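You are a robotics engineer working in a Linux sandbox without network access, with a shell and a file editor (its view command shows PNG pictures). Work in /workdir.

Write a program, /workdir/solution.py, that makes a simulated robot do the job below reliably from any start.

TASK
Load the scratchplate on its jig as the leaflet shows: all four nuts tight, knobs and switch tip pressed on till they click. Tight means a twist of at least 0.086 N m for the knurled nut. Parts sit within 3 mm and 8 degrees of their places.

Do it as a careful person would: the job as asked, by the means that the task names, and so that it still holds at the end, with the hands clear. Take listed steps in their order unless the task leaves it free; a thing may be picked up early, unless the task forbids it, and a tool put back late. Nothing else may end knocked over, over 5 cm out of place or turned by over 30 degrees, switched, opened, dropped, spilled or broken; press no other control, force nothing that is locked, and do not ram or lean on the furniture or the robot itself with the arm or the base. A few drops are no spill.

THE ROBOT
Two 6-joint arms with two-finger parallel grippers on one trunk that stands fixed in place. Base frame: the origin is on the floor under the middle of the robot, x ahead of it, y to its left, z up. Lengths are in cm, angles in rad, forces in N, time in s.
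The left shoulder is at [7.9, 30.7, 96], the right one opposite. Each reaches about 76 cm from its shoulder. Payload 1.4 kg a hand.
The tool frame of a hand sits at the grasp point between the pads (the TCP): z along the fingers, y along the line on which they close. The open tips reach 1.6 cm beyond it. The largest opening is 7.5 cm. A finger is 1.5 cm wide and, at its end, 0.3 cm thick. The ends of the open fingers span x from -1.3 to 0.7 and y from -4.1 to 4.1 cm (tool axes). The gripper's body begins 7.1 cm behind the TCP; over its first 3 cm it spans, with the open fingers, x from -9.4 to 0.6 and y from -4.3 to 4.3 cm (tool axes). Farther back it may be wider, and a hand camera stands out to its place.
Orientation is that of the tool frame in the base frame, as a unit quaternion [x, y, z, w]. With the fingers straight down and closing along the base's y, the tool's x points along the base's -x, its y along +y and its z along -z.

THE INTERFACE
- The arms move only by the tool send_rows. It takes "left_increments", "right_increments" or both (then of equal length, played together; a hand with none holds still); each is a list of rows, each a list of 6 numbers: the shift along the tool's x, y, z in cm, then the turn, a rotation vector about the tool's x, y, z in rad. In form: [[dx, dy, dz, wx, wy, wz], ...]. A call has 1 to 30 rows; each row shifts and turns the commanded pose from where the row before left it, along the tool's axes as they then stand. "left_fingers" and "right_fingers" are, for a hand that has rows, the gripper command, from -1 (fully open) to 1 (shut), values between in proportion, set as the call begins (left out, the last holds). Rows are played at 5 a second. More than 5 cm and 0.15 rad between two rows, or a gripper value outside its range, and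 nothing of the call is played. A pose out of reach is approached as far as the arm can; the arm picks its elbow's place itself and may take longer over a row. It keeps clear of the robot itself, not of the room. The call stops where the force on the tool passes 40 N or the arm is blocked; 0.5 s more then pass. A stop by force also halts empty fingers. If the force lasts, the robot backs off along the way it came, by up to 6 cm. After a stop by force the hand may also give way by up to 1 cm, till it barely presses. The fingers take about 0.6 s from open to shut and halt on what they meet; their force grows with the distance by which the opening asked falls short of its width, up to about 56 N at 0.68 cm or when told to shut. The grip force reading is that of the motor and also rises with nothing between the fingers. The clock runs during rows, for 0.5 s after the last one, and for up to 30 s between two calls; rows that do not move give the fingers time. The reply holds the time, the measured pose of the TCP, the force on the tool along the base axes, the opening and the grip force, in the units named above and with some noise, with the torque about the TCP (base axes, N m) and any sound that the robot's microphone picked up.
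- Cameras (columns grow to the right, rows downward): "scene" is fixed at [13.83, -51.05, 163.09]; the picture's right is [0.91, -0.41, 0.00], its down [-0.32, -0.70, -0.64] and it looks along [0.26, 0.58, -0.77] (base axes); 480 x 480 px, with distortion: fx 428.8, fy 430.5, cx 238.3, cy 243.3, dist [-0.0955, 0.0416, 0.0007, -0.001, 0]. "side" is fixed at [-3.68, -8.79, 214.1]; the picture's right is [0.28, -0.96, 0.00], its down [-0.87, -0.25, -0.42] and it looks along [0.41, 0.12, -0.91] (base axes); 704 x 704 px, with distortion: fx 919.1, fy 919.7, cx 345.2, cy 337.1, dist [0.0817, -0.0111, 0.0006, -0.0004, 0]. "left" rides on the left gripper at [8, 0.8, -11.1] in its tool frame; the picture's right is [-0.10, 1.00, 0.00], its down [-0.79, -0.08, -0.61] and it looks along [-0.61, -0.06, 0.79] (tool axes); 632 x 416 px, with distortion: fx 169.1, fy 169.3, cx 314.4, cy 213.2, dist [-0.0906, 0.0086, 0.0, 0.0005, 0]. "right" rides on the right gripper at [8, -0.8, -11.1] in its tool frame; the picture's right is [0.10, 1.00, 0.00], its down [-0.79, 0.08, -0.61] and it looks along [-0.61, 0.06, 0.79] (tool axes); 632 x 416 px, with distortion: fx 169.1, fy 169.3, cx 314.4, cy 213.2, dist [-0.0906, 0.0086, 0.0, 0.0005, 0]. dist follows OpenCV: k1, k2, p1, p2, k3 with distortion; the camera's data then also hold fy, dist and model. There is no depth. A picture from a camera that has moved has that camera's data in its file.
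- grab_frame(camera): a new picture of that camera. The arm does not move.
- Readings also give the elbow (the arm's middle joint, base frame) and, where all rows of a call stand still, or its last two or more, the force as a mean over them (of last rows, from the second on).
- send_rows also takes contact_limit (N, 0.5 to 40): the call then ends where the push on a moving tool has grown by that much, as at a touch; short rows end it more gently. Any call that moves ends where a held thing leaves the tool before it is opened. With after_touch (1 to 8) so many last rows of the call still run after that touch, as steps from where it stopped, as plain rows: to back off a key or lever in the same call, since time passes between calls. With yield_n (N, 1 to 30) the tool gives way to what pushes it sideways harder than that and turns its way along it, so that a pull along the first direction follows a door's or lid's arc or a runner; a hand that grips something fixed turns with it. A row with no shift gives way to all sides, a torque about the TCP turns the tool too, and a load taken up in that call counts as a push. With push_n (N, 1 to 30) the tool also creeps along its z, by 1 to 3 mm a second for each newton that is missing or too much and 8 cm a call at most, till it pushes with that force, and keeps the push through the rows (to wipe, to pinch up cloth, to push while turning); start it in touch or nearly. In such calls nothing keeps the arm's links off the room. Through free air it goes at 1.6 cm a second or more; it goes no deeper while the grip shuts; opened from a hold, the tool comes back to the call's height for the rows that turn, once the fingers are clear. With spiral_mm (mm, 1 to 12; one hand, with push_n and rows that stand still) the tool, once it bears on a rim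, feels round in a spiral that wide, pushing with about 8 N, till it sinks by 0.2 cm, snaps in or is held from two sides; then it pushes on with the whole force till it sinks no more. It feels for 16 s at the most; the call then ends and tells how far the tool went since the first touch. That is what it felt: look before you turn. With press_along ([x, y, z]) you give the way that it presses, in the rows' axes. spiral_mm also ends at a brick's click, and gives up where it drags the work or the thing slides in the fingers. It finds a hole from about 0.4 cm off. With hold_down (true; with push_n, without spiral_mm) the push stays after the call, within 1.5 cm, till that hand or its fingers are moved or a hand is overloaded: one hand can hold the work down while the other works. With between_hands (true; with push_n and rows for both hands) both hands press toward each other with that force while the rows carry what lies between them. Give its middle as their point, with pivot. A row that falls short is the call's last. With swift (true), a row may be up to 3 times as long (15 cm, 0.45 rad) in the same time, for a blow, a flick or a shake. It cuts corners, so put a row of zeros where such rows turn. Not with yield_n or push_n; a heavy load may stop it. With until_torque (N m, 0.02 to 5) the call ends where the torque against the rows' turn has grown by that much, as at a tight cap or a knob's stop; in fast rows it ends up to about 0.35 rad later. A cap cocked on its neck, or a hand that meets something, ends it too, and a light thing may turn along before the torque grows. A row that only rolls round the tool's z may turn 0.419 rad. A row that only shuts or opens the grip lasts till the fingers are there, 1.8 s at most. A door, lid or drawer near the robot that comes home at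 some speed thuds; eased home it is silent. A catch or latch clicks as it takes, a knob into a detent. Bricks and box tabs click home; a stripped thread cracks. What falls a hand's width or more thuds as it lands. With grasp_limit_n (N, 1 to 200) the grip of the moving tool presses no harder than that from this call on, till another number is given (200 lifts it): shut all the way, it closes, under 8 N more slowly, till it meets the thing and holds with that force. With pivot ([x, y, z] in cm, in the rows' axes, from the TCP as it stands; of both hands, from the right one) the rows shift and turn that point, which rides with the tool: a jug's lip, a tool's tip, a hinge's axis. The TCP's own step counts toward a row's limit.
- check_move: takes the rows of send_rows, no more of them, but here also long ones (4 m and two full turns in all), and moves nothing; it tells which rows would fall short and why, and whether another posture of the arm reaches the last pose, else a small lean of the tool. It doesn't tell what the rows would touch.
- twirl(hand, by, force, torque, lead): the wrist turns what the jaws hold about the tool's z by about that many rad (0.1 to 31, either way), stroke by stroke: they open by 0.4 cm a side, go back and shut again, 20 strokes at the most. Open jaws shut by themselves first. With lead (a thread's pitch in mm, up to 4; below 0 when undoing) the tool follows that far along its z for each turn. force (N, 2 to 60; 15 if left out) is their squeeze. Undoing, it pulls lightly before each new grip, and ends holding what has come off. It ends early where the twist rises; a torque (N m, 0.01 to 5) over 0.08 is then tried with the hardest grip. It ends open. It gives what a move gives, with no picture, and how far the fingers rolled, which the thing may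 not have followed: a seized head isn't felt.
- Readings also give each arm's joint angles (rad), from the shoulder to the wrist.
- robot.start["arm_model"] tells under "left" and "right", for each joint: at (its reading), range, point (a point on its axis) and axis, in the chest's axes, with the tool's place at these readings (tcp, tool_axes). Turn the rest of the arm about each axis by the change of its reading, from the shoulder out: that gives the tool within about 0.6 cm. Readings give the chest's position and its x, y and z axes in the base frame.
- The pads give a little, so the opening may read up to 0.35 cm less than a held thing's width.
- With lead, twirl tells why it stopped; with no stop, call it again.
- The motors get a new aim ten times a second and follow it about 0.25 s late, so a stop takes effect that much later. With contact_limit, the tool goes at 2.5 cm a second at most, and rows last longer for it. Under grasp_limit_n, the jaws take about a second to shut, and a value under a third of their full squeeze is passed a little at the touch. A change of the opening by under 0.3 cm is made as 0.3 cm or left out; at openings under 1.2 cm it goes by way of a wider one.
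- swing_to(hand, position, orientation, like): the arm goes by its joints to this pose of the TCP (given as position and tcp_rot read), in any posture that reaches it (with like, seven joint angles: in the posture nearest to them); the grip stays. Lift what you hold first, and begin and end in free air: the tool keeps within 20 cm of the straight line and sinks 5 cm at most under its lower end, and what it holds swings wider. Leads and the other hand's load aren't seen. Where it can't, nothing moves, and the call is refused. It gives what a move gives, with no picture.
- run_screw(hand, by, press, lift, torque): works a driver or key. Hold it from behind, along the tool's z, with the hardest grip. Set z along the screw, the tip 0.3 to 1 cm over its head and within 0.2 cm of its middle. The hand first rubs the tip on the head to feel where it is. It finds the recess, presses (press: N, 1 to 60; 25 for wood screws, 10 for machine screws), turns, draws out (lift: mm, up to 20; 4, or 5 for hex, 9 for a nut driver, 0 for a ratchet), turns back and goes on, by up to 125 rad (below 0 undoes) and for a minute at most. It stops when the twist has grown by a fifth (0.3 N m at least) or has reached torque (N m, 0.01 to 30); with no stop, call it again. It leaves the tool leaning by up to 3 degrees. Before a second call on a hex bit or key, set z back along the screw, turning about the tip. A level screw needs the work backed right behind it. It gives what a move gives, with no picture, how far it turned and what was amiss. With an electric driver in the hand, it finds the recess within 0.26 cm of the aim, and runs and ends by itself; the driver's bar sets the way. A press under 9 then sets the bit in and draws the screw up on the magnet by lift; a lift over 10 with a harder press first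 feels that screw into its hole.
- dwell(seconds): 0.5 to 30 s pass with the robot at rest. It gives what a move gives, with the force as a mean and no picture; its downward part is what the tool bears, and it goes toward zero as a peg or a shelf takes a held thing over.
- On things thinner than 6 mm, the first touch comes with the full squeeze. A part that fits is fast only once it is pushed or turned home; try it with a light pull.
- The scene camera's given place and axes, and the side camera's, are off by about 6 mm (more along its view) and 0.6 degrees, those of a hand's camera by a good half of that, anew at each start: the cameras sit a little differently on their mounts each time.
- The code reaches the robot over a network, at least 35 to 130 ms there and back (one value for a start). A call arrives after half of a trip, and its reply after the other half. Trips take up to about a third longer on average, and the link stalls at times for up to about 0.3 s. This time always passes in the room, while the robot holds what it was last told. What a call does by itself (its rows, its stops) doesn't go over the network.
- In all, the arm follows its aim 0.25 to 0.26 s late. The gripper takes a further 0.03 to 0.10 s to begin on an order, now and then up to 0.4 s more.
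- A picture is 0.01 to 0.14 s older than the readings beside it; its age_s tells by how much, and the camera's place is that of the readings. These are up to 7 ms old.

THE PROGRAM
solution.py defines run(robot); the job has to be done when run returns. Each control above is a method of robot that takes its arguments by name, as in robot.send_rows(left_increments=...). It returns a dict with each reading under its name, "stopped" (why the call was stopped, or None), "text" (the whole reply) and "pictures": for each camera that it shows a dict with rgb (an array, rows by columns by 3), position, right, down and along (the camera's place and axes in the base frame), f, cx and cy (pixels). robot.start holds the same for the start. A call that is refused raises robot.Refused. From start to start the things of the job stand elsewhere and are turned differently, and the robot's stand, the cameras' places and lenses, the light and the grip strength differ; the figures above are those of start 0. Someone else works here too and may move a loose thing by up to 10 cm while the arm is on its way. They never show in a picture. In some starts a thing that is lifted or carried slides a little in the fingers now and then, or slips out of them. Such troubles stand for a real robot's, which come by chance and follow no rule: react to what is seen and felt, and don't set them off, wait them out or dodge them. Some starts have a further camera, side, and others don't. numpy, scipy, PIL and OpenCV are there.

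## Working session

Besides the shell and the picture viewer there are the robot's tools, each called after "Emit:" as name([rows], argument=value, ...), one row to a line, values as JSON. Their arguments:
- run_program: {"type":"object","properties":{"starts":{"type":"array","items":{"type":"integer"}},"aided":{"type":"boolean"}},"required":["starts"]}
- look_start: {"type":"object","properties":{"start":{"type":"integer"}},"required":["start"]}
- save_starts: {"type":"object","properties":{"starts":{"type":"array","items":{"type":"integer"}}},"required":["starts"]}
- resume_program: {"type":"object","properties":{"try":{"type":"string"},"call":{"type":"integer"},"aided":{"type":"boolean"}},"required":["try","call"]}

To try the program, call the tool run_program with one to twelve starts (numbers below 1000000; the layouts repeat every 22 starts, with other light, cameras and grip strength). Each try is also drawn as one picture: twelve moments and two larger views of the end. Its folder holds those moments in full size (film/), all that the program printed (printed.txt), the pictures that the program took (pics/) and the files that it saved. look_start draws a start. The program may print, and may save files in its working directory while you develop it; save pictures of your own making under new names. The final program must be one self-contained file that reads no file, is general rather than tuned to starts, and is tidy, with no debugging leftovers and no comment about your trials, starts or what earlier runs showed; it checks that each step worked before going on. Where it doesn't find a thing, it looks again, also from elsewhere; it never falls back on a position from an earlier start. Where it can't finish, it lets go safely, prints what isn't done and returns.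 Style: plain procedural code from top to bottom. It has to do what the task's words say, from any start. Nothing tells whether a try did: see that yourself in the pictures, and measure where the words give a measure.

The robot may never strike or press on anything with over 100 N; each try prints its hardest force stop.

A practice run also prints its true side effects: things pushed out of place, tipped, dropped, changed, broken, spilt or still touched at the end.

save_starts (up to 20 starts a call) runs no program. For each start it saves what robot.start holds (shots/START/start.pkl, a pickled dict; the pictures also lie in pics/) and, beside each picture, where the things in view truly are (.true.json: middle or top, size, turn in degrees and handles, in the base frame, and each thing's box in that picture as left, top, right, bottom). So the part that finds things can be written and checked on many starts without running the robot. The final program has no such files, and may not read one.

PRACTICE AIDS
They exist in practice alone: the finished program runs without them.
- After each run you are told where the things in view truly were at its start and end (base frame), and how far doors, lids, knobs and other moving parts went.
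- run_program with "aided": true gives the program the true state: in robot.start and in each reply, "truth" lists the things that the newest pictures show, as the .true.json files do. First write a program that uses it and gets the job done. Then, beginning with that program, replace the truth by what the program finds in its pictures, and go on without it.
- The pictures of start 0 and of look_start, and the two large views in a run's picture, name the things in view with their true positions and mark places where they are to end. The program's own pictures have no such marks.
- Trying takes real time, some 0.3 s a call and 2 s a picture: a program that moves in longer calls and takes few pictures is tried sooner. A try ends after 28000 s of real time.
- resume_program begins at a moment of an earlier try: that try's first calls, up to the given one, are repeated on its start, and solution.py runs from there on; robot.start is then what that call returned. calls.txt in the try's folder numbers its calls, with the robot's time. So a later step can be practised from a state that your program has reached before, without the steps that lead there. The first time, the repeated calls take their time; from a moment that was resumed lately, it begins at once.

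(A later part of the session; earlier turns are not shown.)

Emit:
run_program(starts=[245,246,247,248,249,250,251,252,253,254,255,256], aided=false)

```text
start 245: the program ran to its end; ended at 1506 s after 689 calls; force stops 0; side effects: none; picture: runs/045_start245/film.png
truly, at the start (base frame, cm): single-coil pickup middle [37.1, 36.4, 75.0], turned -79.0 degrees; pickup cap middle [31.3, 14.0, 74.9], turned 174.0 degrees; single-coil pickup middle [35.6, 31.3, 75.0], turned -87.0 degrees; pickup cap middle [37.3, 14.0, 74.9], turned -90.0 degrees; single-coil pickup middle [39.7, 26.7, 75.0], turned -89.0 degrees; pickup cap middle [34.6, 21.6, 74.9], turned 108.0 degrees; toggle switch middle [44.4, 33.7, 76.5], turned -103.0 degrees; potentiometer middle [41.0, -11.8, 75.8], turned 18.0 degrees; potentiometer middle [39.3, 3.6, 75.8], turned 166.0 degrees; output jack middle [40.9, 9.4, 75.5], turned -63.0 degrees; tortoiseshell scratchplate middle [54.8, -8.8, 75.3], turned -90.0 degrees; knurled nut middle [34.1, 3.6, 75.5], turned -90.0 degrees; knurled nut middle [34.1, -0.2, 75.5], turned -90.0 degrees; knurled nut middle [34.1, -4.0, 75.5], turned -90.0 degrees; knurled nut middle [34.1, -7.8, 75.5], turned -90.0 degrees; dome knob middle [33.1, -18.6, 74.9], turned -99.0 degrees
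truly, at the end (base frame, cm): single-coil pickup middle [57.2, 19.4, 77.2], turned -91.0 degrees; pickup cap middle [57.2, 19.4, 77.4], turned -90.0 degrees; single-coil pickup middle [57.2, 30.6, 77.2], turned -90.0 degrees; pickup cap middle [57.2, 25.0, 77.4], turned -90.0 degrees; single-coil pickup middle [57.3, 25.0, 77.2], turned -90.0 degrees; pickup cap middle [57.2, 30.6, 77.4], turned 90.0 degrees; toggle switch middle [49.9, 27.8, 77.5], turned -92.0 degrees; potentiometer middle [49.6, 18.2, 77.9], turned -93.0 degrees; potentiometer middle [49.6, 23.0, 77.9], turned -90.0 degrees; output jack middle [51.1, 13.5, 76.9], turned -92.0 degrees; tortoiseshell scratchplate middle [54.8, 23.3, 77.7], turned -90.0 degrees; knurled nut middle [51.1, 13.5, 78.1], turned -85.0 degrees; knurled nut middle [49.9, 18.1, 78.1], turned -72.0 degrees; knurled nut middle [49.9, 27.8, 78.1], turned -62.0 degrees; knurled nut middle [49.9, 22.9, 78.1], turned -95.0 degrees; dome knob middle [49.9, 22.9, 79.4], turned -98.0 degrees
The scratchplate is loaded.

start 246: the program ran to its end; ended at 1737 s after 781 calls; force stops 0; side effects: none; picture: runs/045_start246/film.png
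truly, at the start (base frame, cm): single-coil pickup middle [49.0, 36.3, 75.0], turned 102.0 degrees; pickup cap middle [45.4, 15.6, 74.9], turned 90.0 degrees; single-coil pickup middle [50.5, 28.5, 75.0], turned -90.0 degrees; pickup cap middle [40.2, 3.2, 74.9], turned 174.0 degrees; single-coil pickup middle [50.7, 23.9, 75.0], turned -91.0 degrees; pickup cap middle [52.3, 16.6, 74.9], turned -10.0 degrees; toggle switch middle [43.4, 31.8, 76.5], turned 170.0 degrees; potentiometer middle [45.9, 7.9, 75.8], turned -136.0 degrees; potentiometer middle [49.3, -15.7, 75.8], turned 158.0 degrees; output jack middle [53.9, 5.3, 75.5], turned 175.0 degrees; tortoiseshell scratchplate middle [64.8, -8.8, 75.3], turned -90.0 degrees; knurled nut middle [44.1, 3.6, 75.5], turned -90.0 degrees; knurled nut middle [44.1, -0.2, 75.5], turned -90.0 degrees; knurled nut middle [44.1, -4.0, 75.5], turned -90.0 degrees; knurled nut middle [44.1, -7.8, 75.5], turned -90.0 degrees; dome knob middle [68.1, 8.2, 74.9], turned -78.0 degrees
truly, at the end (base frame, cm): single-coil pickup middle [67.2, 19.4, 77.2], turned 90.0 degrees; pickup cap middle [67.2, 25.0, 77.4], turned 90.0 degrees; single-coil pickup middle [67.2, 30.6, 77.2], turned -90.0 degrees; pickup cap middle [67.1, 30.6, 77.4], turned -90.0 degrees; single-coil pickup middle [67.2, 25.0, 77.2], turned -90.0 degrees; pickup cap middle [67.1, 19.4, 77.4], turned 90.0 degrees; toggle switch middle [59.9, 27.8, 77.5], turned 89.0 degrees; potentiometer middle [59.6, 23.0, 77.9], turned -92.0 degrees; potentiometer middle [59.6, 18.2, 77.9], turned -92.0 degrees; output jack middle [61.1, 13.5, 76.9], turned -90.0 degrees; tortoiseshell scratchplate middle [64.7, 23.3, 77.7], turned -90.0 degrees; knurled nut middle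 [60.0, 18.2, 78.1], turned -78.0 degrees; knurled nut middle [59.9, 27.8, 78.1], turned -91.0 degrees; knurled nut middle [59.9, 23.0, 78.1], turned -85.0 degrees; knurled nut middle [61.1, 13.5, 78.1], turned -116.0 degrees; dome knob middle [60.0, 18.2, 79.4], turned -81.0 degrees
The scratchplate is loaded.

start 247: the program ran to its end; ended at 1786 s after 820 calls; force stops 0; side effects: none; picture: runs/045_start247/film.png
truly, at the start (base frame, cm): single-coil pickup middle [44.2, 34.5, 75.0], turned -160.0 degrees; pickup cap middle [42.6, 19.7, 74.9], turned -69.0 degrees; single-coil pickup middle [38.7, 31.5, 75.0], turned 2.0 degrees; pickup cap middle [43.3, 14.2, 74.9], turned -95.0 degrees; single-coil pickup middle [39.7, 8.7, 75.0], turned 72.0 degrees; pickup cap middle [35.6, 20.8, 74.9], turned -175.0 degrees; toggle switch middle [45.2, 26.1, 76.5], turned 57.0 degrees; potentiometer middle [47.7, -3.0, 75.8], turned 70.0 degrees; potentiometer middle [41.5, -17.2, 75.8], turned 111.0 degrees; output jack middle [60.7, 6.9, 75.5], turned -117.0 degrees; tortoiseshell scratchplate middle [59.8, -8.7, 75.3], turned -90.0 degrees; knurled nut middle [39.1, 3.6, 75.5], turned -90.0 degrees; knurled nut middle [39.1, -0.2, 75.5], turned -90.0 degrees; knurled nut middle [39.1, -4.0, 75.5], turned -90.0 degrees; knurled nut middle [39.1, -7.8, 75.5], turned -90.0 degrees; dome knob middle [47.5, 3.4, 74.9], turned 46.0 degrees
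truly, at the end (base frame, cm): pickup cap middle [62.2, 24.9, 77.4], turned -90.0 degrees; pickup cap middle [62.1, 19.3, 77.4], turned -90.0 degrees; single-coil pickup middle [62.2, 30.6, 77.2], turned 90.0 degrees; pickup cap middle [62.2, 30.5, 77.4], turned -90.0 degrees; toggle switch middle [54.9, 27.8, 77.5], turned 90.0 degrees; potentiometer middle [54.6, 18.2, 77.9], turned -92.0 degrees; potentiometer middle [54.6, 23.0, 77.9], turned -93.0 degrees; output jack middle [56.1, 13.5, 76.9], turned -90.0 degrees; tortoiseshell scratchplate middle [59.8, 23.2, 77.7], turned -90.0 degrees; knurled nut middle [54.9, 27.8, 78.1], turned 158.0 degrees; knurled nut middle [54.9, 23.0, 78.1], turned -169.0 degrees; knurled nut middle [54.9, 18.2, 78.1], turned -107.0 degrees; knurled nut middle [56.1, 13.5, 78.1], turned -86.0 degrees; dome knob middle [54.9, 23.0, 79.4], turned 46.0 degrees; dome knob middle [54.9, 18.2, 79.4], turned 109.0 degrees; switch tip middle [54.9, 27.8, 79.7], turned -53.0 degrees
The scratchplate is loaded.

start 248: the program ran to its end; ended at 1699 s after 788 calls; force stops 0; side effects: none; picture: runs/045_start248/film.png
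truly, at the start (base frame, cm): single-coil pickup middle [43.5, 37.0, 75.0], turned -13.0 degrees; pickup cap middle [49.6, 17.9, 74.9], turned 82.0 degrees; single-coil pickup middle [47.0, 28.4, 75.0], turned -93.0 degrees; pickup cap middle [70.3, 7.6, 74.9], turned 68.0 degrees; single-coil pickup middle [47.9, 22.8, 75.0], turned 94.0 degrees; pickup cap middle [43.3, 10.9, 74.9], turned 127.0 degrees; toggle switch middle [49.7, 34.6, 76.5], turned 90.0 degrees; potentiometer middle [55.2, 7.2, 75.8], turned -30.0 degrees; potentiometer middle [49.1, 1.5, 75.8], turned -13.0 degrees; output jack middle [43.5, -20.7, 75.5], turned -116.0 degrees; tortoiseshell scratchplate middle [64.0, -8.9, 75.3], turned -90.0 degrees; knurled nut middle [44.1, 3.6, 75.5], turned -90.0 degrees; knurled nut middle [44.1, -0.2, 75.5], turned -90.0 degrees; knurled nut middle [44.1, -4.0, 75.5], turned -90.0 degrees; knurled nut middle [44.1, -7.8, 75.5], turned -90.0 degrees; dome knob middle [51.5, -13.0, 74.9], turned -144.0 degrees
truly, at the end (base frame, cm): single-coil pickup middle [67.2, 19.3, 77.2], turned -90.0 degrees; pickup cap middle [67.2, 24.9, 77.4], turned 90.0 degrees; single-coil pickup middle [67.2, 30.5, 77.2], turned -90.0 degrees; pickup cap middle [67.2, 19.3, 77.4], turned 90.0 degrees; single-coil pickup middle [67.2, 25.0, 77.2], turned 90.0 degrees; pickup cap middle [67.2, 30.5, 77.4], turned 90.0 degrees; toggle switch middle [59.9, 27.8, 77.5], turned 89.0 degrees; potentiometer middle [59.6, 23.0, 77.9], turned -89.0 degrees; potentiometer middle [59.6, 18.2, 77.9], turned -93.0 degrees; output jack middle [61.1, 13.4, 76.9], turned -91.0 degrees; tortoiseshell scratchplate middle [64.7, 23.2, 77.7], turned -90.0 degrees; knurled nut middle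 [59.9, 18.1, 78.1], turned -97.0 degrees; knurled nut middle [59.9, 27.8, 78.1], turned -105.0 degrees; knurled nut middle [59.9, 23.0, 78.1], turned -72.0 degrees; knurled nut middle [61.1, 13.4, 78.1], turned -100.0 degrees; dome knob middle [59.9, 23.0, 79.4], turned -144.0 degrees
The scratchplate is loaded.

start 249: the program ran to its end; ended at 1436 s after 635 calls; force stops 0; side effects: none; picture: runs/045_start249/film.png
truly, at the start (base frame, cm): single-coil pickup middle [37.6, 43.2, 75.0], turned 11.0 degrees; pickup cap middle [37.6, 14.8, 74.9], turned -173.0 degrees; single-coil pickup middle [47.2, 39.3, 75.0], turned -7.0 degrees; pickup cap middle [51.7, 11.2, 74.9], turned -87.0 degrees; single-coil pickup middle [42.9, 29.7, 75.0], turned -86.0 degrees; pickup cap middle [45.2, 21.6, 74.9], turned 39.0 degrees; toggle switch middle [45.1, 9.2, 76.5], turned 63.0 degrees; potentiometer middle [47.3, -4.0, 75.8], turned -13.0 degrees; potentiometer middle [35.3, 1.4, 75.8], turned -77.0 degrees; output jack middle [46.8, -13.6, 75.5], turned -75.0 degrees; tortoiseshell scratchplate middle [59.8, -3.8, 75.3], turned -90.0 degrees; knurled nut middle [39.1, 8.6, 75.5], turned -90.0 degrees; knurled nut middle [39.1, 4.8, 75.5], turned -90.0 degrees; knurled nut middle [39.1, 1.0, 75.5], turned -90.0 degrees; knurled nut middle [39.1, -2.8, 75.5], turned -90.0 degrees; dome knob middle [40.3, -16.0, 74.9], turned -98.0 degrees
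truly, at the end (base frame, cm): single-coil pickup middle [62.2, 24.4, 77.2], turned -90.0 degrees; pickup cap middle [62.2, 30.1, 77.4], turned -90.0 degrees; single-coil pickup middle [62.2, 35.6, 77.2], turned -90.0 degrees; pickup cap middle [62.1, 35.6, 77.4], turned -89.0 degrees; single-coil pickup middle [62.2, 30.0, 77.2], turned -90.0 degrees; pickup cap middle [62.2, 24.5, 77.4], turned 90.0 degrees; toggle switch middle [54.9, 32.7, 77.5], turned 90.0 degrees; potentiometer middle [54.5, 23.2, 77.9], turned -90.0 degrees; potentiometer middle [54.6, 27.9, 77.9], turned -90.0 degrees; output jack middle [56.1, 18.5, 76.9], turned -92.0 degrees; tortoiseshell scratchplate middle [59.7, 28.3, 77.7], turned -89.0 degrees; knurled nut middle [54.9, 23.2, 78.1], turned -70.0 degrees; knurled nut middle [54.9, 27.9, 78.1], turned -85.0 degrees; knurled nut middle [54.9, 32.7, 78.1], turned -70.0 degrees; knurled nut middle [56.1, 18.5, 78.1], turned -84.0 degrees; dome knob middle [54.9, 23.2, 79.4], turned -100.0 degrees
The scratchplate is loaded.

start 250: the program ran to its end; ended at 1443 s after 647 calls; force stops 0; side effects: none; picture: runs/045_start250/film.png
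truly, at the start (base frame, cm): single-coil pickup middle [38.3, 41.4, 75.0], turned -11.0 degrees; pickup cap middle [25.5, 22.7, 74.9], turned -11.0 degrees; single-coil pickup middle [29.1, 43.4, 75.0], turned 88.0 degrees; pickup cap middle [33.0, 19.4, 74.9], turned -106.0 degrees; single-coil pickup middle [37.3, 27.9, 75.0], turned -3.0 degrees; pickup cap middle [35.0, 14.7, 74.9], turned -83.0 degrees; toggle switch middle [30.6, 25.3, 76.5], turned -31.0 degrees; potentiometer middle [23.8, 32.1, 75.8], turned 3.0 degrees; potentiometer middle [37.8, 8.5, 75.8], turned -67.0 degrees; output jack middle [35.9, 3.5, 75.5], turned 72.0 degrees; tortoiseshell scratchplate middle [52.1, -2.6, 75.3], turned -97.0 degrees; knurled nut middle [29.1, 8.6, 75.5], turned -90.0 degrees; knurled nut middle [29.1, 4.8, 75.5], turned -90.0 degrees; knurled nut middle [29.1, 1.0, 75.5], turned -90.0 degrees; knurled nut middle [29.1, -2.8, 75.5], turned -90.0 degrees; dome knob middle [24.7, -4.7, 74.9], turned -170.0 degrees
truly, at the end (base frame, cm): single-coil pickup middle [52.2, 30.0, 77.2], turned -90.0 degrees; pickup cap middle [52.2, 24.4, 77.4], turned -91.0 degrees; single-coil pickup middle [52.2, 24.4, 77.2], turned 90.0 degrees; pickup cap middle [52.2, 30.0, 77.4], turned -90.0 degrees; single-coil pickup middle [52.2, 35.6, 77.2], turned -90.0 degrees; pickup cap middle [52.2, 35.6, 77.4], turned -90.0 degrees; toggle switch middle [44.9, 32.8, 77.5], turned -93.0 degrees; potentiometer middle [44.6, 23.2, 77.9], turned -89.0 degrees; potentiometer middle [44.6, 28.0, 77.9], turned -91.0 degrees; output jack middle [46.1, 18.5, 76.9], turned 87.0 degrees; tortoiseshell scratchplate middle [49.8, 28.3, 77.7], turned -90.0 degrees; knurled nut middle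 [44.9, 32.8, 78.1], turned -163.0 degrees; knurled nut middle [44.9, 28.0, 78.1], turned 22.0 degrees; knurled nut middle [46.1, 18.5, 78.1], turned 25.0 degrees; knurled nut middle [44.9, 23.2, 78.1], turned 23.0 degrees; dome knob middle [44.9, 23.2, 79.4], turned -49.0 degrees
The scratchplate is loaded.

start 251: the program ran to its end; ended at 1747 s after 781 calls; force stops 0; side effects: none; picture: runs/045_start251/film.png
truly, at the start (base frame, cm): single-coil pickup middle [43.8, 43.7, 75.0], turned -165.0 degrees; pickup cap middle [57.3, 43.2, 74.9], turned 115.0 degrees; single-coil pickup middle [40.4, 10.1, 75.0], turned 2.0 degrees; pickup cap middle [45.1, 21.5, 74.9], turned -68.0 degrees; single-coil pickup middle [51.4, 28.2, 75.0], turned -89.0 degrees; pickup cap middle [49.1, 15.9, 74.9], turned -76.0 degrees; toggle switch middle [51.5, 36.0, 76.5], turned 19.0 degrees; potentiometer middle [53.3, 23.0, 75.8], turned -61.0 degrees; potentiometer middle [66.4, 12.4, 75.8], turned 77.0 degrees; output jack middle [47.7, -15.8, 75.5], turned -3.0 degrees; tortoiseshell scratchplate middle [64.8, -3.8, 75.3], turned -90.0 degrees; knurled nut middle [44.1, 8.6, 75.5], turned -90.0 degrees; knurled nut middle [44.1, 4.8, 75.5], turned -90.0 degrees; knurled nut middle [44.1, 1.0, 75.5], turned -90.0 degrees; knurled nut middle [44.1, -2.8, 75.5], turned -90.0 degrees; dome knob middle [50.0, 8.8, 74.9], turned 61.0 degrees
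truly, at the end (base frame, cm): pickup cap middle [67.2, 24.3, 77.4], turned 90.0 degrees; single-coil pickup middle [67.2, 35.6, 77.2], turned 90.0 degrees; pickup cap middle [67.2, 29.9, 77.4], turned -90.0 degrees; single-coil pickup middle [67.2, 29.9, 77.2], turned -90.0 degrees; pickup cap middle [67.1, 35.5, 77.4], turned -90.0 degrees; toggle switch middle [59.9, 32.8, 77.5], turned -92.0 degrees; potentiometer middle [59.6, 28.0, 77.9], turned -92.0 degrees; potentiometer middle [59.6, 23.2, 77.9], turned -93.0 degrees; output jack middle [61.1, 18.5, 76.9], turned 89.0 degrees; tortoiseshell scratchplate middle [64.7, 28.2, 77.7], turned -90.0 degrees; knurled nut middle [59.9, 32.8, 78.1], turned 147.0 degrees; knurled nut middle [59.9, 28.0, 78.1], turned -73.0 degrees; knurled nut middle [59.9, 23.2, 78.1], turned -69.0 degrees; knurled nut middle [61.1, 18.5, 78.1], turned -88.0 degrees; dome knob middle [59.9, 28.0, 79.4], turned 61.0 degrees; dome knob middle [59.9, 23.2, 79.4], turned -134.0 degrees
The scratchplate is loaded.

start 252: the program ran to its end; ended at 1725 s after 773 calls; force stops 0; side effects: none; picture: runs/045_start252/film.png
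truly, at the start (base frame, cm): single-coil pickup middle [36.1, 40.2, 75.0], turned -90.0 degrees; pickup cap middle [35.7, 34.2, 74.9], turned -128.0 degrees; single-coil pickup middle [37.6, 16.8, 75.0], turned -94.0 degrees; pickup cap middle [42.0, 45.1, 74.9], turned 109.0 degrees; single-coil pickup middle [37.1, 25.8, 75.0], turned -113.0 degrees; pickup cap middle [36.5, -13.9, 74.9], turned 180.0 degrees; toggle switch middle [47.8, 12.3, 76.5], turned -2.0 degrees; potentiometer middle [41.3, 10.8, 75.8], turned -159.0 degrees; potentiometer middle [57.4, 12.2, 75.8], turned 50.0 degrees; output jack middle [37.7, 0.9, 75.5], turned 163.0 degrees; tortoiseshell scratchplate middle [54.8, -3.8, 75.3], turned -90.0 degrees; knurled nut middle [34.1, 8.6, 75.5], turned -90.0 degrees; knurled nut middle [34.1, 4.8, 75.5], turned -90.0 degrees; knurled nut middle [34.1, 1.0, 75.5], turned -90.0 degrees; knurled nut middle [34.1, -2.8, 75.5], turned -90.0 degrees; dome knob middle [30.2, -10.8, 74.9], turned 84.0 degrees
truly, at the end (base frame, cm): single-coil pickup middle [57.3, 35.6, 77.2], turned -90.0 degrees; pickup cap middle [57.3, 35.6, 77.4], turned -90.0 degrees; single-coil pickup middle [57.2, 30.0, 77.2], turned -90.0 degrees; pickup cap middle [57.2, 24.4, 77.4], turned 90.0 degrees; single-coil pickup middle [57.2, 24.4, 77.2], turned -91.0 degrees; pickup cap middle [57.2, 30.0, 77.4], turned -90.0 degrees; toggle switch middle [49.9, 32.8, 77.5], turned -93.0 degrees; potentiometer middle [49.6, 28.0, 77.9], turned -91.0 degrees; potentiometer middle [49.6, 23.2, 77.9], turned -92.0 degrees; output jack middle [51.1, 18.5, 76.9], turned 88.0 degrees; tortoiseshell scratchplate middle [54.8, 28.2, 77.7], turned -90.0 degrees; knurled nut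 middle [49.9, 23.2, 78.1], turned -60.0 degrees; knurled nut middle [51.1, 18.5, 78.1], turned -88.0 degrees; knurled nut middle [49.9, 32.8, 78.1], turned 156.0 degrees; knurled nut middle [49.9, 28.0, 78.1], turned -160.0 degrees; dome knob middle [49.9, 23.2, 79.4], turned 84.0 degrees
The scratchplate is loaded.

start 253: the program ran to its end; ended at 1867 s after 876 calls; force stops 0; side effects: none; picture: runs/045_start253/film.png
truly, at the start (base frame, cm): single-coil pickup middle [48.4, 36.8, 75.0], turned -59.0 degrees; pickup cap middle [48.1, 7.0, 74.9], turned 1.0 degrees; single-coil pickup middle [49.1, 29.7, 75.0], turned -89.0 degrees; pickup cap middle [50.1, 15.9, 74.9], turned 87.0 degrees; single-coil pickup middle [48.8, 24.6, 75.0], turned -92.0 degrees; pickup cap middle [54.7, -12.1, 74.9], turned 58.0 degrees; toggle switch middle [39.8, 23.7, 76.5], turned 29.0 degrees; potentiometer middle [41.8, 17.2, 75.8], turned -13.0 degrees; potentiometer middle [51.6, -18.9, 75.8], turned 143.0 degrees; output jack middle [53.5, 4.3, 75.5], turned 115.0 degrees; tortoiseshell scratchplate middle [69.2, -8.6, 75.3], turned -89.0 degrees; knurled nut middle [44.1, 3.6, 75.5], turned -90.0 degrees; knurled nut middle [44.1, -0.2, 75.5], turned -90.0 degrees; knurled nut middle [44.1, -4.0, 75.5], turned -90.0 degrees; knurled nut middle [44.1, -7.8, 75.5], turned -90.0 degrees; dome knob middle [42.8, -16.9, 74.9], turned -9.0 degrees
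truly, at the end (base frame, cm): single-coil pickup middle [67.2, 19.4, 77.2], turned -90.0 degrees; pickup cap middle [67.2, 30.5, 77.4], turned 90.0 degrees; single-coil pickup middle [67.2, 30.6, 77.2], turned -90.0 degrees; pickup cap middle [67.2, 24.9, 77.4], turned 90.0 degrees; single-coil pickup middle [67.2, 25.0, 77.2], turned -90.0 degrees; pickup cap middle [67.2, 19.3, 77.4], turned 90.0 degrees; toggle switch middle [59.9, 27.8, 77.5], turned 91.0 degrees; potentiometer middle [59.6, 23.0, 77.9], turned -90.0 degrees; potentiometer middle [59.6, 18.2, 77.9], turned -92.0 degrees; output jack middle [61.1, 13.5, 76.9], turned 88.0 degrees; tortoiseshell scratchplate middle [64.7, 23.2, 77.7], turned -90.0 degrees; knurled nut middle [59.9, 18.2, 78.1], turned -94.0 degrees; knurled nut middle [59.9, 27.8, 78.1], turned -78.0 degrees; knurled nut middle [59.9, 23.0, 78.1], turned -100.0 degrees; knurled nut middle [61.1, 13.5, 78.1], turned -110.0 degrees; dome knob middle [59.9, 18.2, 79.4], turned -10.0 degrees
The scratchplate is loaded.

start 254: the program ran to its end; ended at 1840 s after 840 calls; force stops 0; side effects: none; picture: runs/045_start254/film.png
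truly, at the start (base frame, cm): single-coil pickup middle [47.2, 41.6, 75.0], turned -130.0 degrees; pickup cap middle [46.4, 26.3, 74.9], turned 111.0 degrees; single-coil pickup middle [46.2, 33.4, 75.0], turned -92.0 degrees; pickup cap middle [44.2, 19.5, 74.9], turned -66.0 degrees; single-coil pickup middle [53.6, 2.8, 75.0], turned 7.0 degrees; pickup cap middle [48.8, 11.2, 74.9], turned 177.0 degrees; toggle switch middle [53.8, -13.8, 76.5], turned -9.0 degrees; potentiometer middle [53.6, 27.1, 75.8], turned -162.0 degrees; potentiometer middle [49.0, -5.3, 75.8], turned 177.0 degrees; output jack middle [41.5, 12.8, 75.5], turned -76.0 degrees; tortoiseshell scratchplate middle [66.3, -2.5, 75.3], turned -94.0 degrees; knurled nut middle [44.1, 8.6, 75.5], turned -90.0 degrees; knurled nut middle [44.1, 4.8, 75.5], turned -90.0 degrees; knurled nut middle [44.1, 1.0, 75.5], turned -90.0 degrees; knurled nut middle [44.1, -2.8, 75.5], turned -90.0 degrees; dome knob middle [53.9, -6.7, 74.9], turned 101.0 degrees
truly, at the end (base frame, cm): single-coil pickup middle [67.2, 24.4, 77.2], turned -90.0 degrees; pickup cap middle [67.2, 24.4, 77.4], turned 90.0 degrees; pickup cap middle [67.2, 30.0, 77.4], turned -90.0 degrees; single-coil pickup middle [67.2, 35.6, 77.2], turned 90.0 degrees; pickup cap middle [67.1, 35.6, 77.4], turned -90.0 degrees; toggle switch middle [60.0, 32.7, 77.5], turned 90.0 degrees; potentiometer middle [59.6, 23.2, 77.9], turned -92.0 degrees; potentiometer middle [59.6, 27.9, 77.9], turned -90.0 degrees; output jack middle [61.1, 18.5, 76.9], turned -92.0 degrees; tortoiseshell scratchplate middle [64.8, 28.2, 77.7], turned -90.0 degrees; knurled nut middle [60.0, 32.7, 78.1], turned -76.0 degrees; knurled nut middle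 [60.0, 28.0, 78.1], turned -80.0 degrees; knurled nut middle [59.9, 23.1, 78.1], turned -92.0 degrees; knurled nut middle [61.1, 18.5, 78.1], turned -85.0 degrees; dome knob middle [59.9, 23.1, 79.4], turned 102.0 degrees; dome knob middle [60.0, 28.0, 79.4], turned -143.0 degrees
The scratchplate is loaded.

start 255: the program ran to its end; ended at 1803 s after 801 calls; force stops 0; side effects: none; picture: runs/045_start255/film.png
truly, at the start (base frame, cm): single-coil pickup middle [52.6, 36.7, 75.0], turned 174.0 degrees; pickup cap middle [43.4, 37.0, 74.9], turned -143.0 degrees; single-coil pickup middle [50.4, 12.3, 75.0], turned -89.0 degrees; pickup cap middle [49.8, 28.4, 74.9], turned 91.0 degrees; single-coil pickup middle [47.5, 22.1, 75.0], turned 60.0 degrees; pickup cap middle [41.9, 11.0, 74.9], turned -24.0 degrees; toggle switch middle [50.3, 3.9, 76.5], turned 32.0 degrees; potentiometer middle [40.0, 2.9, 75.8], turned 4.0 degrees; potentiometer middle [51.5, -8.7, 75.8], turned 7.0 degrees; output jack middle [54.1, -20.0, 75.5], turned -134.0 degrees; tortoiseshell scratchplate middle [66.6, -7.7, 75.3], turned -88.0 degrees; knurled nut middle [44.1, 3.6, 75.5], turned -90.0 degrees; knurled nut middle [44.1, -0.2, 75.5], turned -90.0 degrees; knurled nut middle [44.1, -4.0, 75.5], turned -90.0 degrees; knurled nut middle [44.1, -7.8, 75.5], turned -90.0 degrees; dome knob middle [39.7, -9.5, 74.9], turned -79.0 degrees
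truly, at the end (base frame, cm): single-coil pickup middle [67.2, 24.9, 77.2], turned 90.0 degrees; pickup cap middle [67.2, 19.3, 77.4], turned 90.0 degrees; single-coil pickup middle [67.2, 30.5, 77.2], turned -90.0 degrees; pickup cap middle [67.2, 30.5, 77.4], turned 90.0 degrees; single-coil pickup middle [67.2, 19.3, 77.2], turned 90.0 degrees; pickup cap middle [67.2, 24.9, 77.4], turned 90.0 degrees; toggle switch middle [59.9, 27.8, 77.5], turned 87.0 degrees; potentiometer middle [59.6, 23.0, 77.9], turned -92.0 degrees; potentiometer middle [59.5, 18.1, 77.9], turned -91.0 degrees; output jack middle [61.1, 13.4, 76.9], turned -91.0 degrees; tortoiseshell scratchplate middle [64.8, 23.1, 77.7], turned -90.0 degrees; knurled nut middle [59.9, 18.1, 78.1], turned -101.0 degrees; knurled nut middle [59.9, 22.9, 78.1], turned -83.0 degrees; knurled nut middle [59.9, 27.8, 78.1], turned -103.0 degrees; knurled nut middle [61.1, 13.4, 78.1], turned 165.0 degrees; dome knob middle [59.9, 22.9, 79.4], turned -77.0 degrees
The scratchplate is loaded.

start 256: the program ran to its end; ended at 1532 s after 689 calls; force stops 0; side effects: none; picture: runs/045_start256/film.png
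truly, at the start (base frame, cm): single-coil pickup middle [39.5, 39.1, 75.0], turned 118.0 degrees; pickup cap middle [37.3, 20.7, 74.9], turned -101.0 degrees; single-coil pickup middle [30.4, 39.3, 75.0], turned 176.0 degrees; pickup cap middle [38.7, 13.4, 74.9], turned -96.0 degrees; single-coil pickup middle [38.5, 28.6, 75.0], turned -79.0 degrees; pickup cap middle [40.9, 7.2, 74.9], turned -70.0 degrees; toggle switch middle [44.6, -6.6, 76.5], turned -110.0 degrees; potentiometer middle [38.8, -0.9, 75.8], turned 82.0 degrees; potentiometer middle [38.5, -6.0, 75.8], turned -122.0 degrees; output jack middle [44.0, -11.6, 75.5], turned 98.0 degrees; tortoiseshell scratchplate middle [56.5, -7.6, 75.3], turned -92.0 degrees; knurled nut middle [34.1, 3.6, 75.5], turned -90.0 degrees; knurled nut middle [34.1, -0.2, 75.5], turned -90.0 degrees; knurled nut middle [34.1, -4.0, 75.5], turned -90.0 degrees; knurled nut middle [34.1, -7.8, 75.5], turned -90.0 degrees; dome knob middle [38.7, -16.0, 74.9], turned -75.0 degrees
truly, at the end (base frame, cm): single-coil pickup middle [57.2, 19.4, 77.2], turned 90.0 degrees; pickup cap middle [57.2, 25.1, 77.4], turned -90.0 degrees; single-coil pickup middle [57.2, 25.0, 77.2], turned 90.0 degrees; pickup cap middle [57.1, 30.6, 77.4], turned -90.0 degrees; single-coil pickup middle [57.2, 30.6, 77.2], turned -90.0 degrees; pickup cap middle [57.2, 19.4, 77.4], turned -90.0 degrees; toggle switch middle [50.0, 27.8, 77.5], turned -90.0 degrees; potentiometer middle [49.5, 18.2, 77.9], turned -93.0 degrees; potentiometer middle [49.5, 23.0, 77.9], turned -90.0 degrees; output jack middle [51.1, 13.5, 76.9], turned 88.0 degrees; tortoiseshell scratchplate middle [54.8, 23.3, 77.7], turned -90.0 degrees; knurled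 nut middle [51.1, 13.5, 78.1], turned -100.0 degrees; knurled nut middle [49.9, 18.1, 78.1], turned -107.0 degrees; knurled nut middle [50.0, 27.8, 78.1], turned -108.0 degrees; knurled nut middle [49.9, 23.0, 78.1], turned -105.0 degrees; dome knob middle [38.7, -16.0, 74.9], turned -75.0 degrees
Stopped because the tip could not be put in its place. Not done: tip, knob, knob.
```

```bash
cd /workdir; cp solution.py dev/final_045.py; cp -r src dev/src_ctx16a; ls runs/045_start256 runs/045_start256/film; ls runs/045_start256/pics | wc -l; ls runs/045_start256/pics | sort -n | tail -4; tail -3 runs/045_start256/calls.txt
```

```text
runs/045_start256:
calls.txt
film
film.png
pics
printed.txt
solution.py

runs/045_start256/film:
00_0s.png
01_34s.png
02_99s.png
03_184s.png
04_260s.png
05_360s.png
06_515s.png
07_715s.png
08_939s.png
09_1163s.png
10_1360s.png
11_1532s.png
302
700_right.json
700_right.png
703_right.json
703_right.png
687 1526.5 s send_rows
688 1529.8 s send_rows
689 1531.8 s send_rows
```

View /workdir/runs/045_start256/film.png

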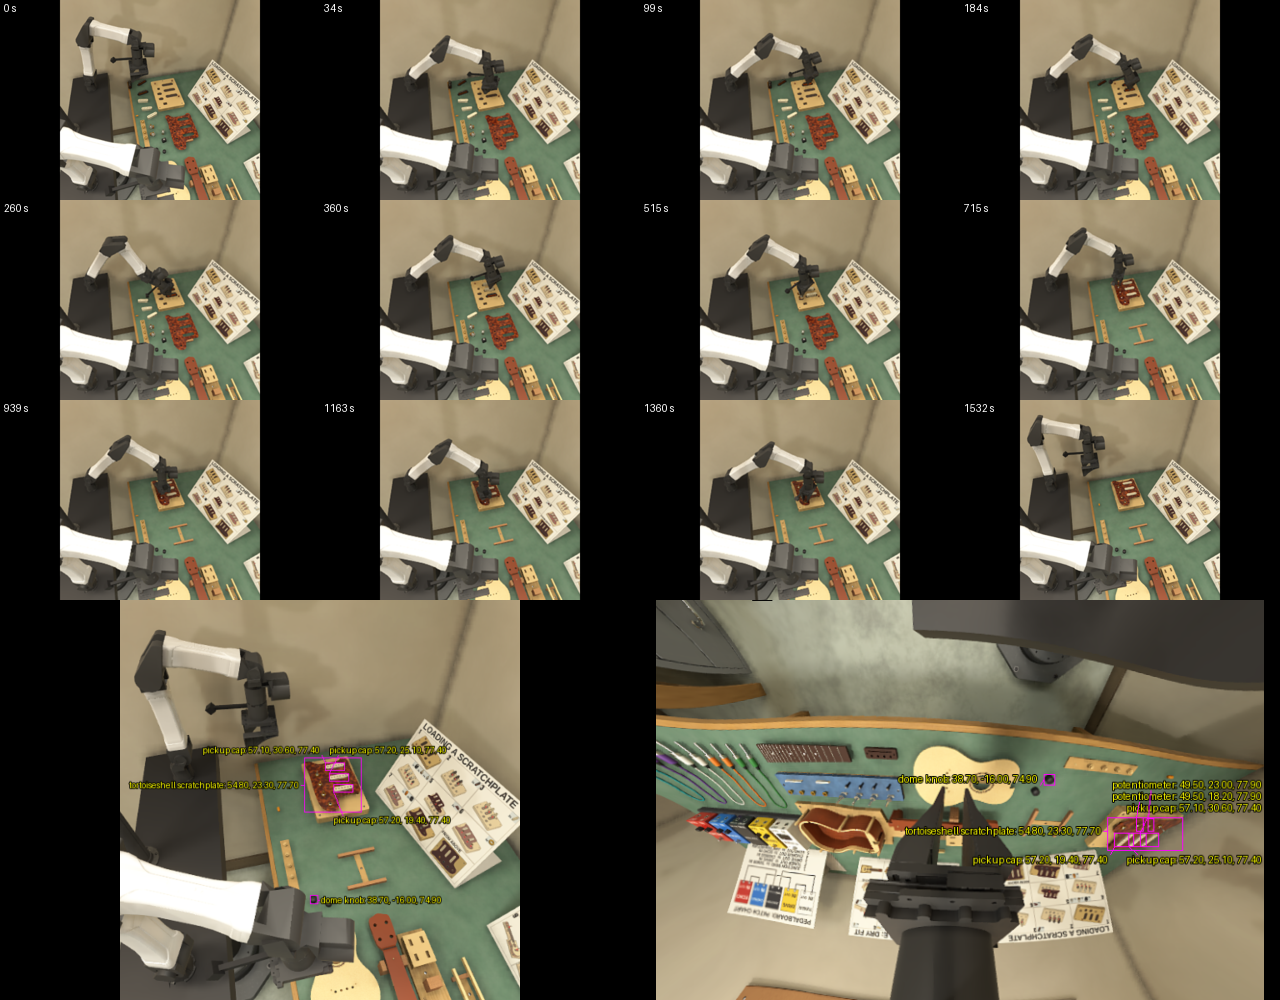

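```bash
cd /workdir; tail -100 runs/045_start256/calls.txt | awk '{printf "%s:%s:%s  ", $1,$2,$4} NR%6==0{print ""}'; echo; ls runs/045_start256/pics | grep png | sort -n | tail -40 | tr '\n' ' '; cat runs/045_start256/pics/703_right.json
```

```text
590:1337.5:send_rows  591:1340.9:send_rows  592:1343.7:send_rows  593:1347.1:send_rows  594:1349.7:send_rows  595:1353.1:send_rows  
596:1356.1:send_rows  597:1359.5:send_rows  598:1362.3:send_rows  599:1365.7:send_rows  600:1368.5:send_rows  601:1372.0:send_rows  
602:1375.0:send_rows  603:1378.4:send_rows  604:1381.4:send_rows  605:1384.8:send_rows  606:1387.6:send_rows  607:1391.0:send_rows  
608:1394.7:send_rows  609:1397.7:send_rows  610:1402.1:send_rows  611:1405.1:send_rows  612:1410.9:send_rows  613:1413.9:send_rows  
614:1417.4:send_rows  615:1420.0:send_rows  616:1422.4:send_rows  617:1424.0:send_rows  618:1425.6:send_rows  619:1426.7:dwell  
620:1426.8:grab_frame  621:1434.4:send_rows  622:1436.8:send_rows  623:1437.9:dwell  624:1438.0:grab_frame  625:1445.0:send_rows  
626:1447.6:send_rows  627:1448.7:dwell  628:1448.8:grab_frame  629:1453.2:send_rows  630:1454.4:send_rows  631:1459.2:send_rows  
632:1460.3:dwell  633:1460.4:grab_frame  634:1462.5:send_rows  635:1463.5:dwell  636:1463.6:grab_frame  637:1465.2:send_rows  
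638:1467.5:send_rows  639:1468.6:dwell  640:1468.7:grab_frame  641:1475.9:send_rows  642:1478.9:send_rows  643:1480.7:send_rows  
644:1480.8:grab_frame  645:1483.5:send_rows  646:1485.1:send_rows  647:1485.2:grab_frame  648:1491.9:send_rows  649:1494.3:send_rows  
650:1495.1:send_rows  651:1496.0:send_rows  652:1496.9:send_rows  653:1497.8:send_rows  654:1498.6:send_rows  655:1499.5:send_rows  
656:1500.3:send_rows  657:1501.2:send_rows  658:1502.0:send_rows  659:1502.8:send_rows  660:1503.6:send_rows  661:1504.5:send_rows  
662:1505.3:send_rows  663:1506.2:send_rows  664:1507.0:send_rows  665:1507.8:send_rows  666:1508.6:send_rows  667:1509.5:send_rows  
668:1510.3:send_rows  669:1511.1:send_rows  670:1511.9:send_rows  671:1512.8:send_rows  672:1513.6:send_rows  673:1514.4:send_rows  
674:1515.2:send_rows  675:1516.1:send_rows  676:1516.9:send_rows  677:1517.8:send_rows  678:1518.5:send_rows  679:1519.4:send_rows  
680:1520.2:send_rows  681:1521.0:send_rows  682:1521.9:send_rows  683:1522.7:send_rows  684:1523.5:send_rows  685:1524.4:send_rows  
686:1525.8:send_rows  687:1526.5:send_rows  688:1529.8:send_rows  689:1531.8:send_rows  
383_left.png 386_left.png 388_left.png 392_left.png 394_left.png 397_left.png 403_left.png 453_left.png 458_left.png 461_left.png 464_left.png 466_left.png 469_left.png 475_left.png 518_left.png 523_left.png 536_left.png 539_left.png 545_left.png 549_left.png 552_left.png 555_left.png 558_left.png 561_left.png 567_left.png 612_left.png 614_left.png 617_left.png 620_left.png 622_left.png 624_left.png 632_left.png 675_left.png 680_left.png 684_left.png 689_right.png 692_right.png 696_right.png 700_right.png 703_right.png {"position": [34.74, 10.36, 89.29], "right": [0.0814, -0.9906, 0.11], "down": [-0.9736, -0.0554, 0.2212], "along": [-0.213,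 -0.1251, -0.969], "f": 169.1, "cx": 314.4, "cy": 213.2, "fy": 169.3, "dist": [-0.0906, 0.0086, 0.0, 0.0005, 0], "model": "radial", "age_s": 0.026}
```

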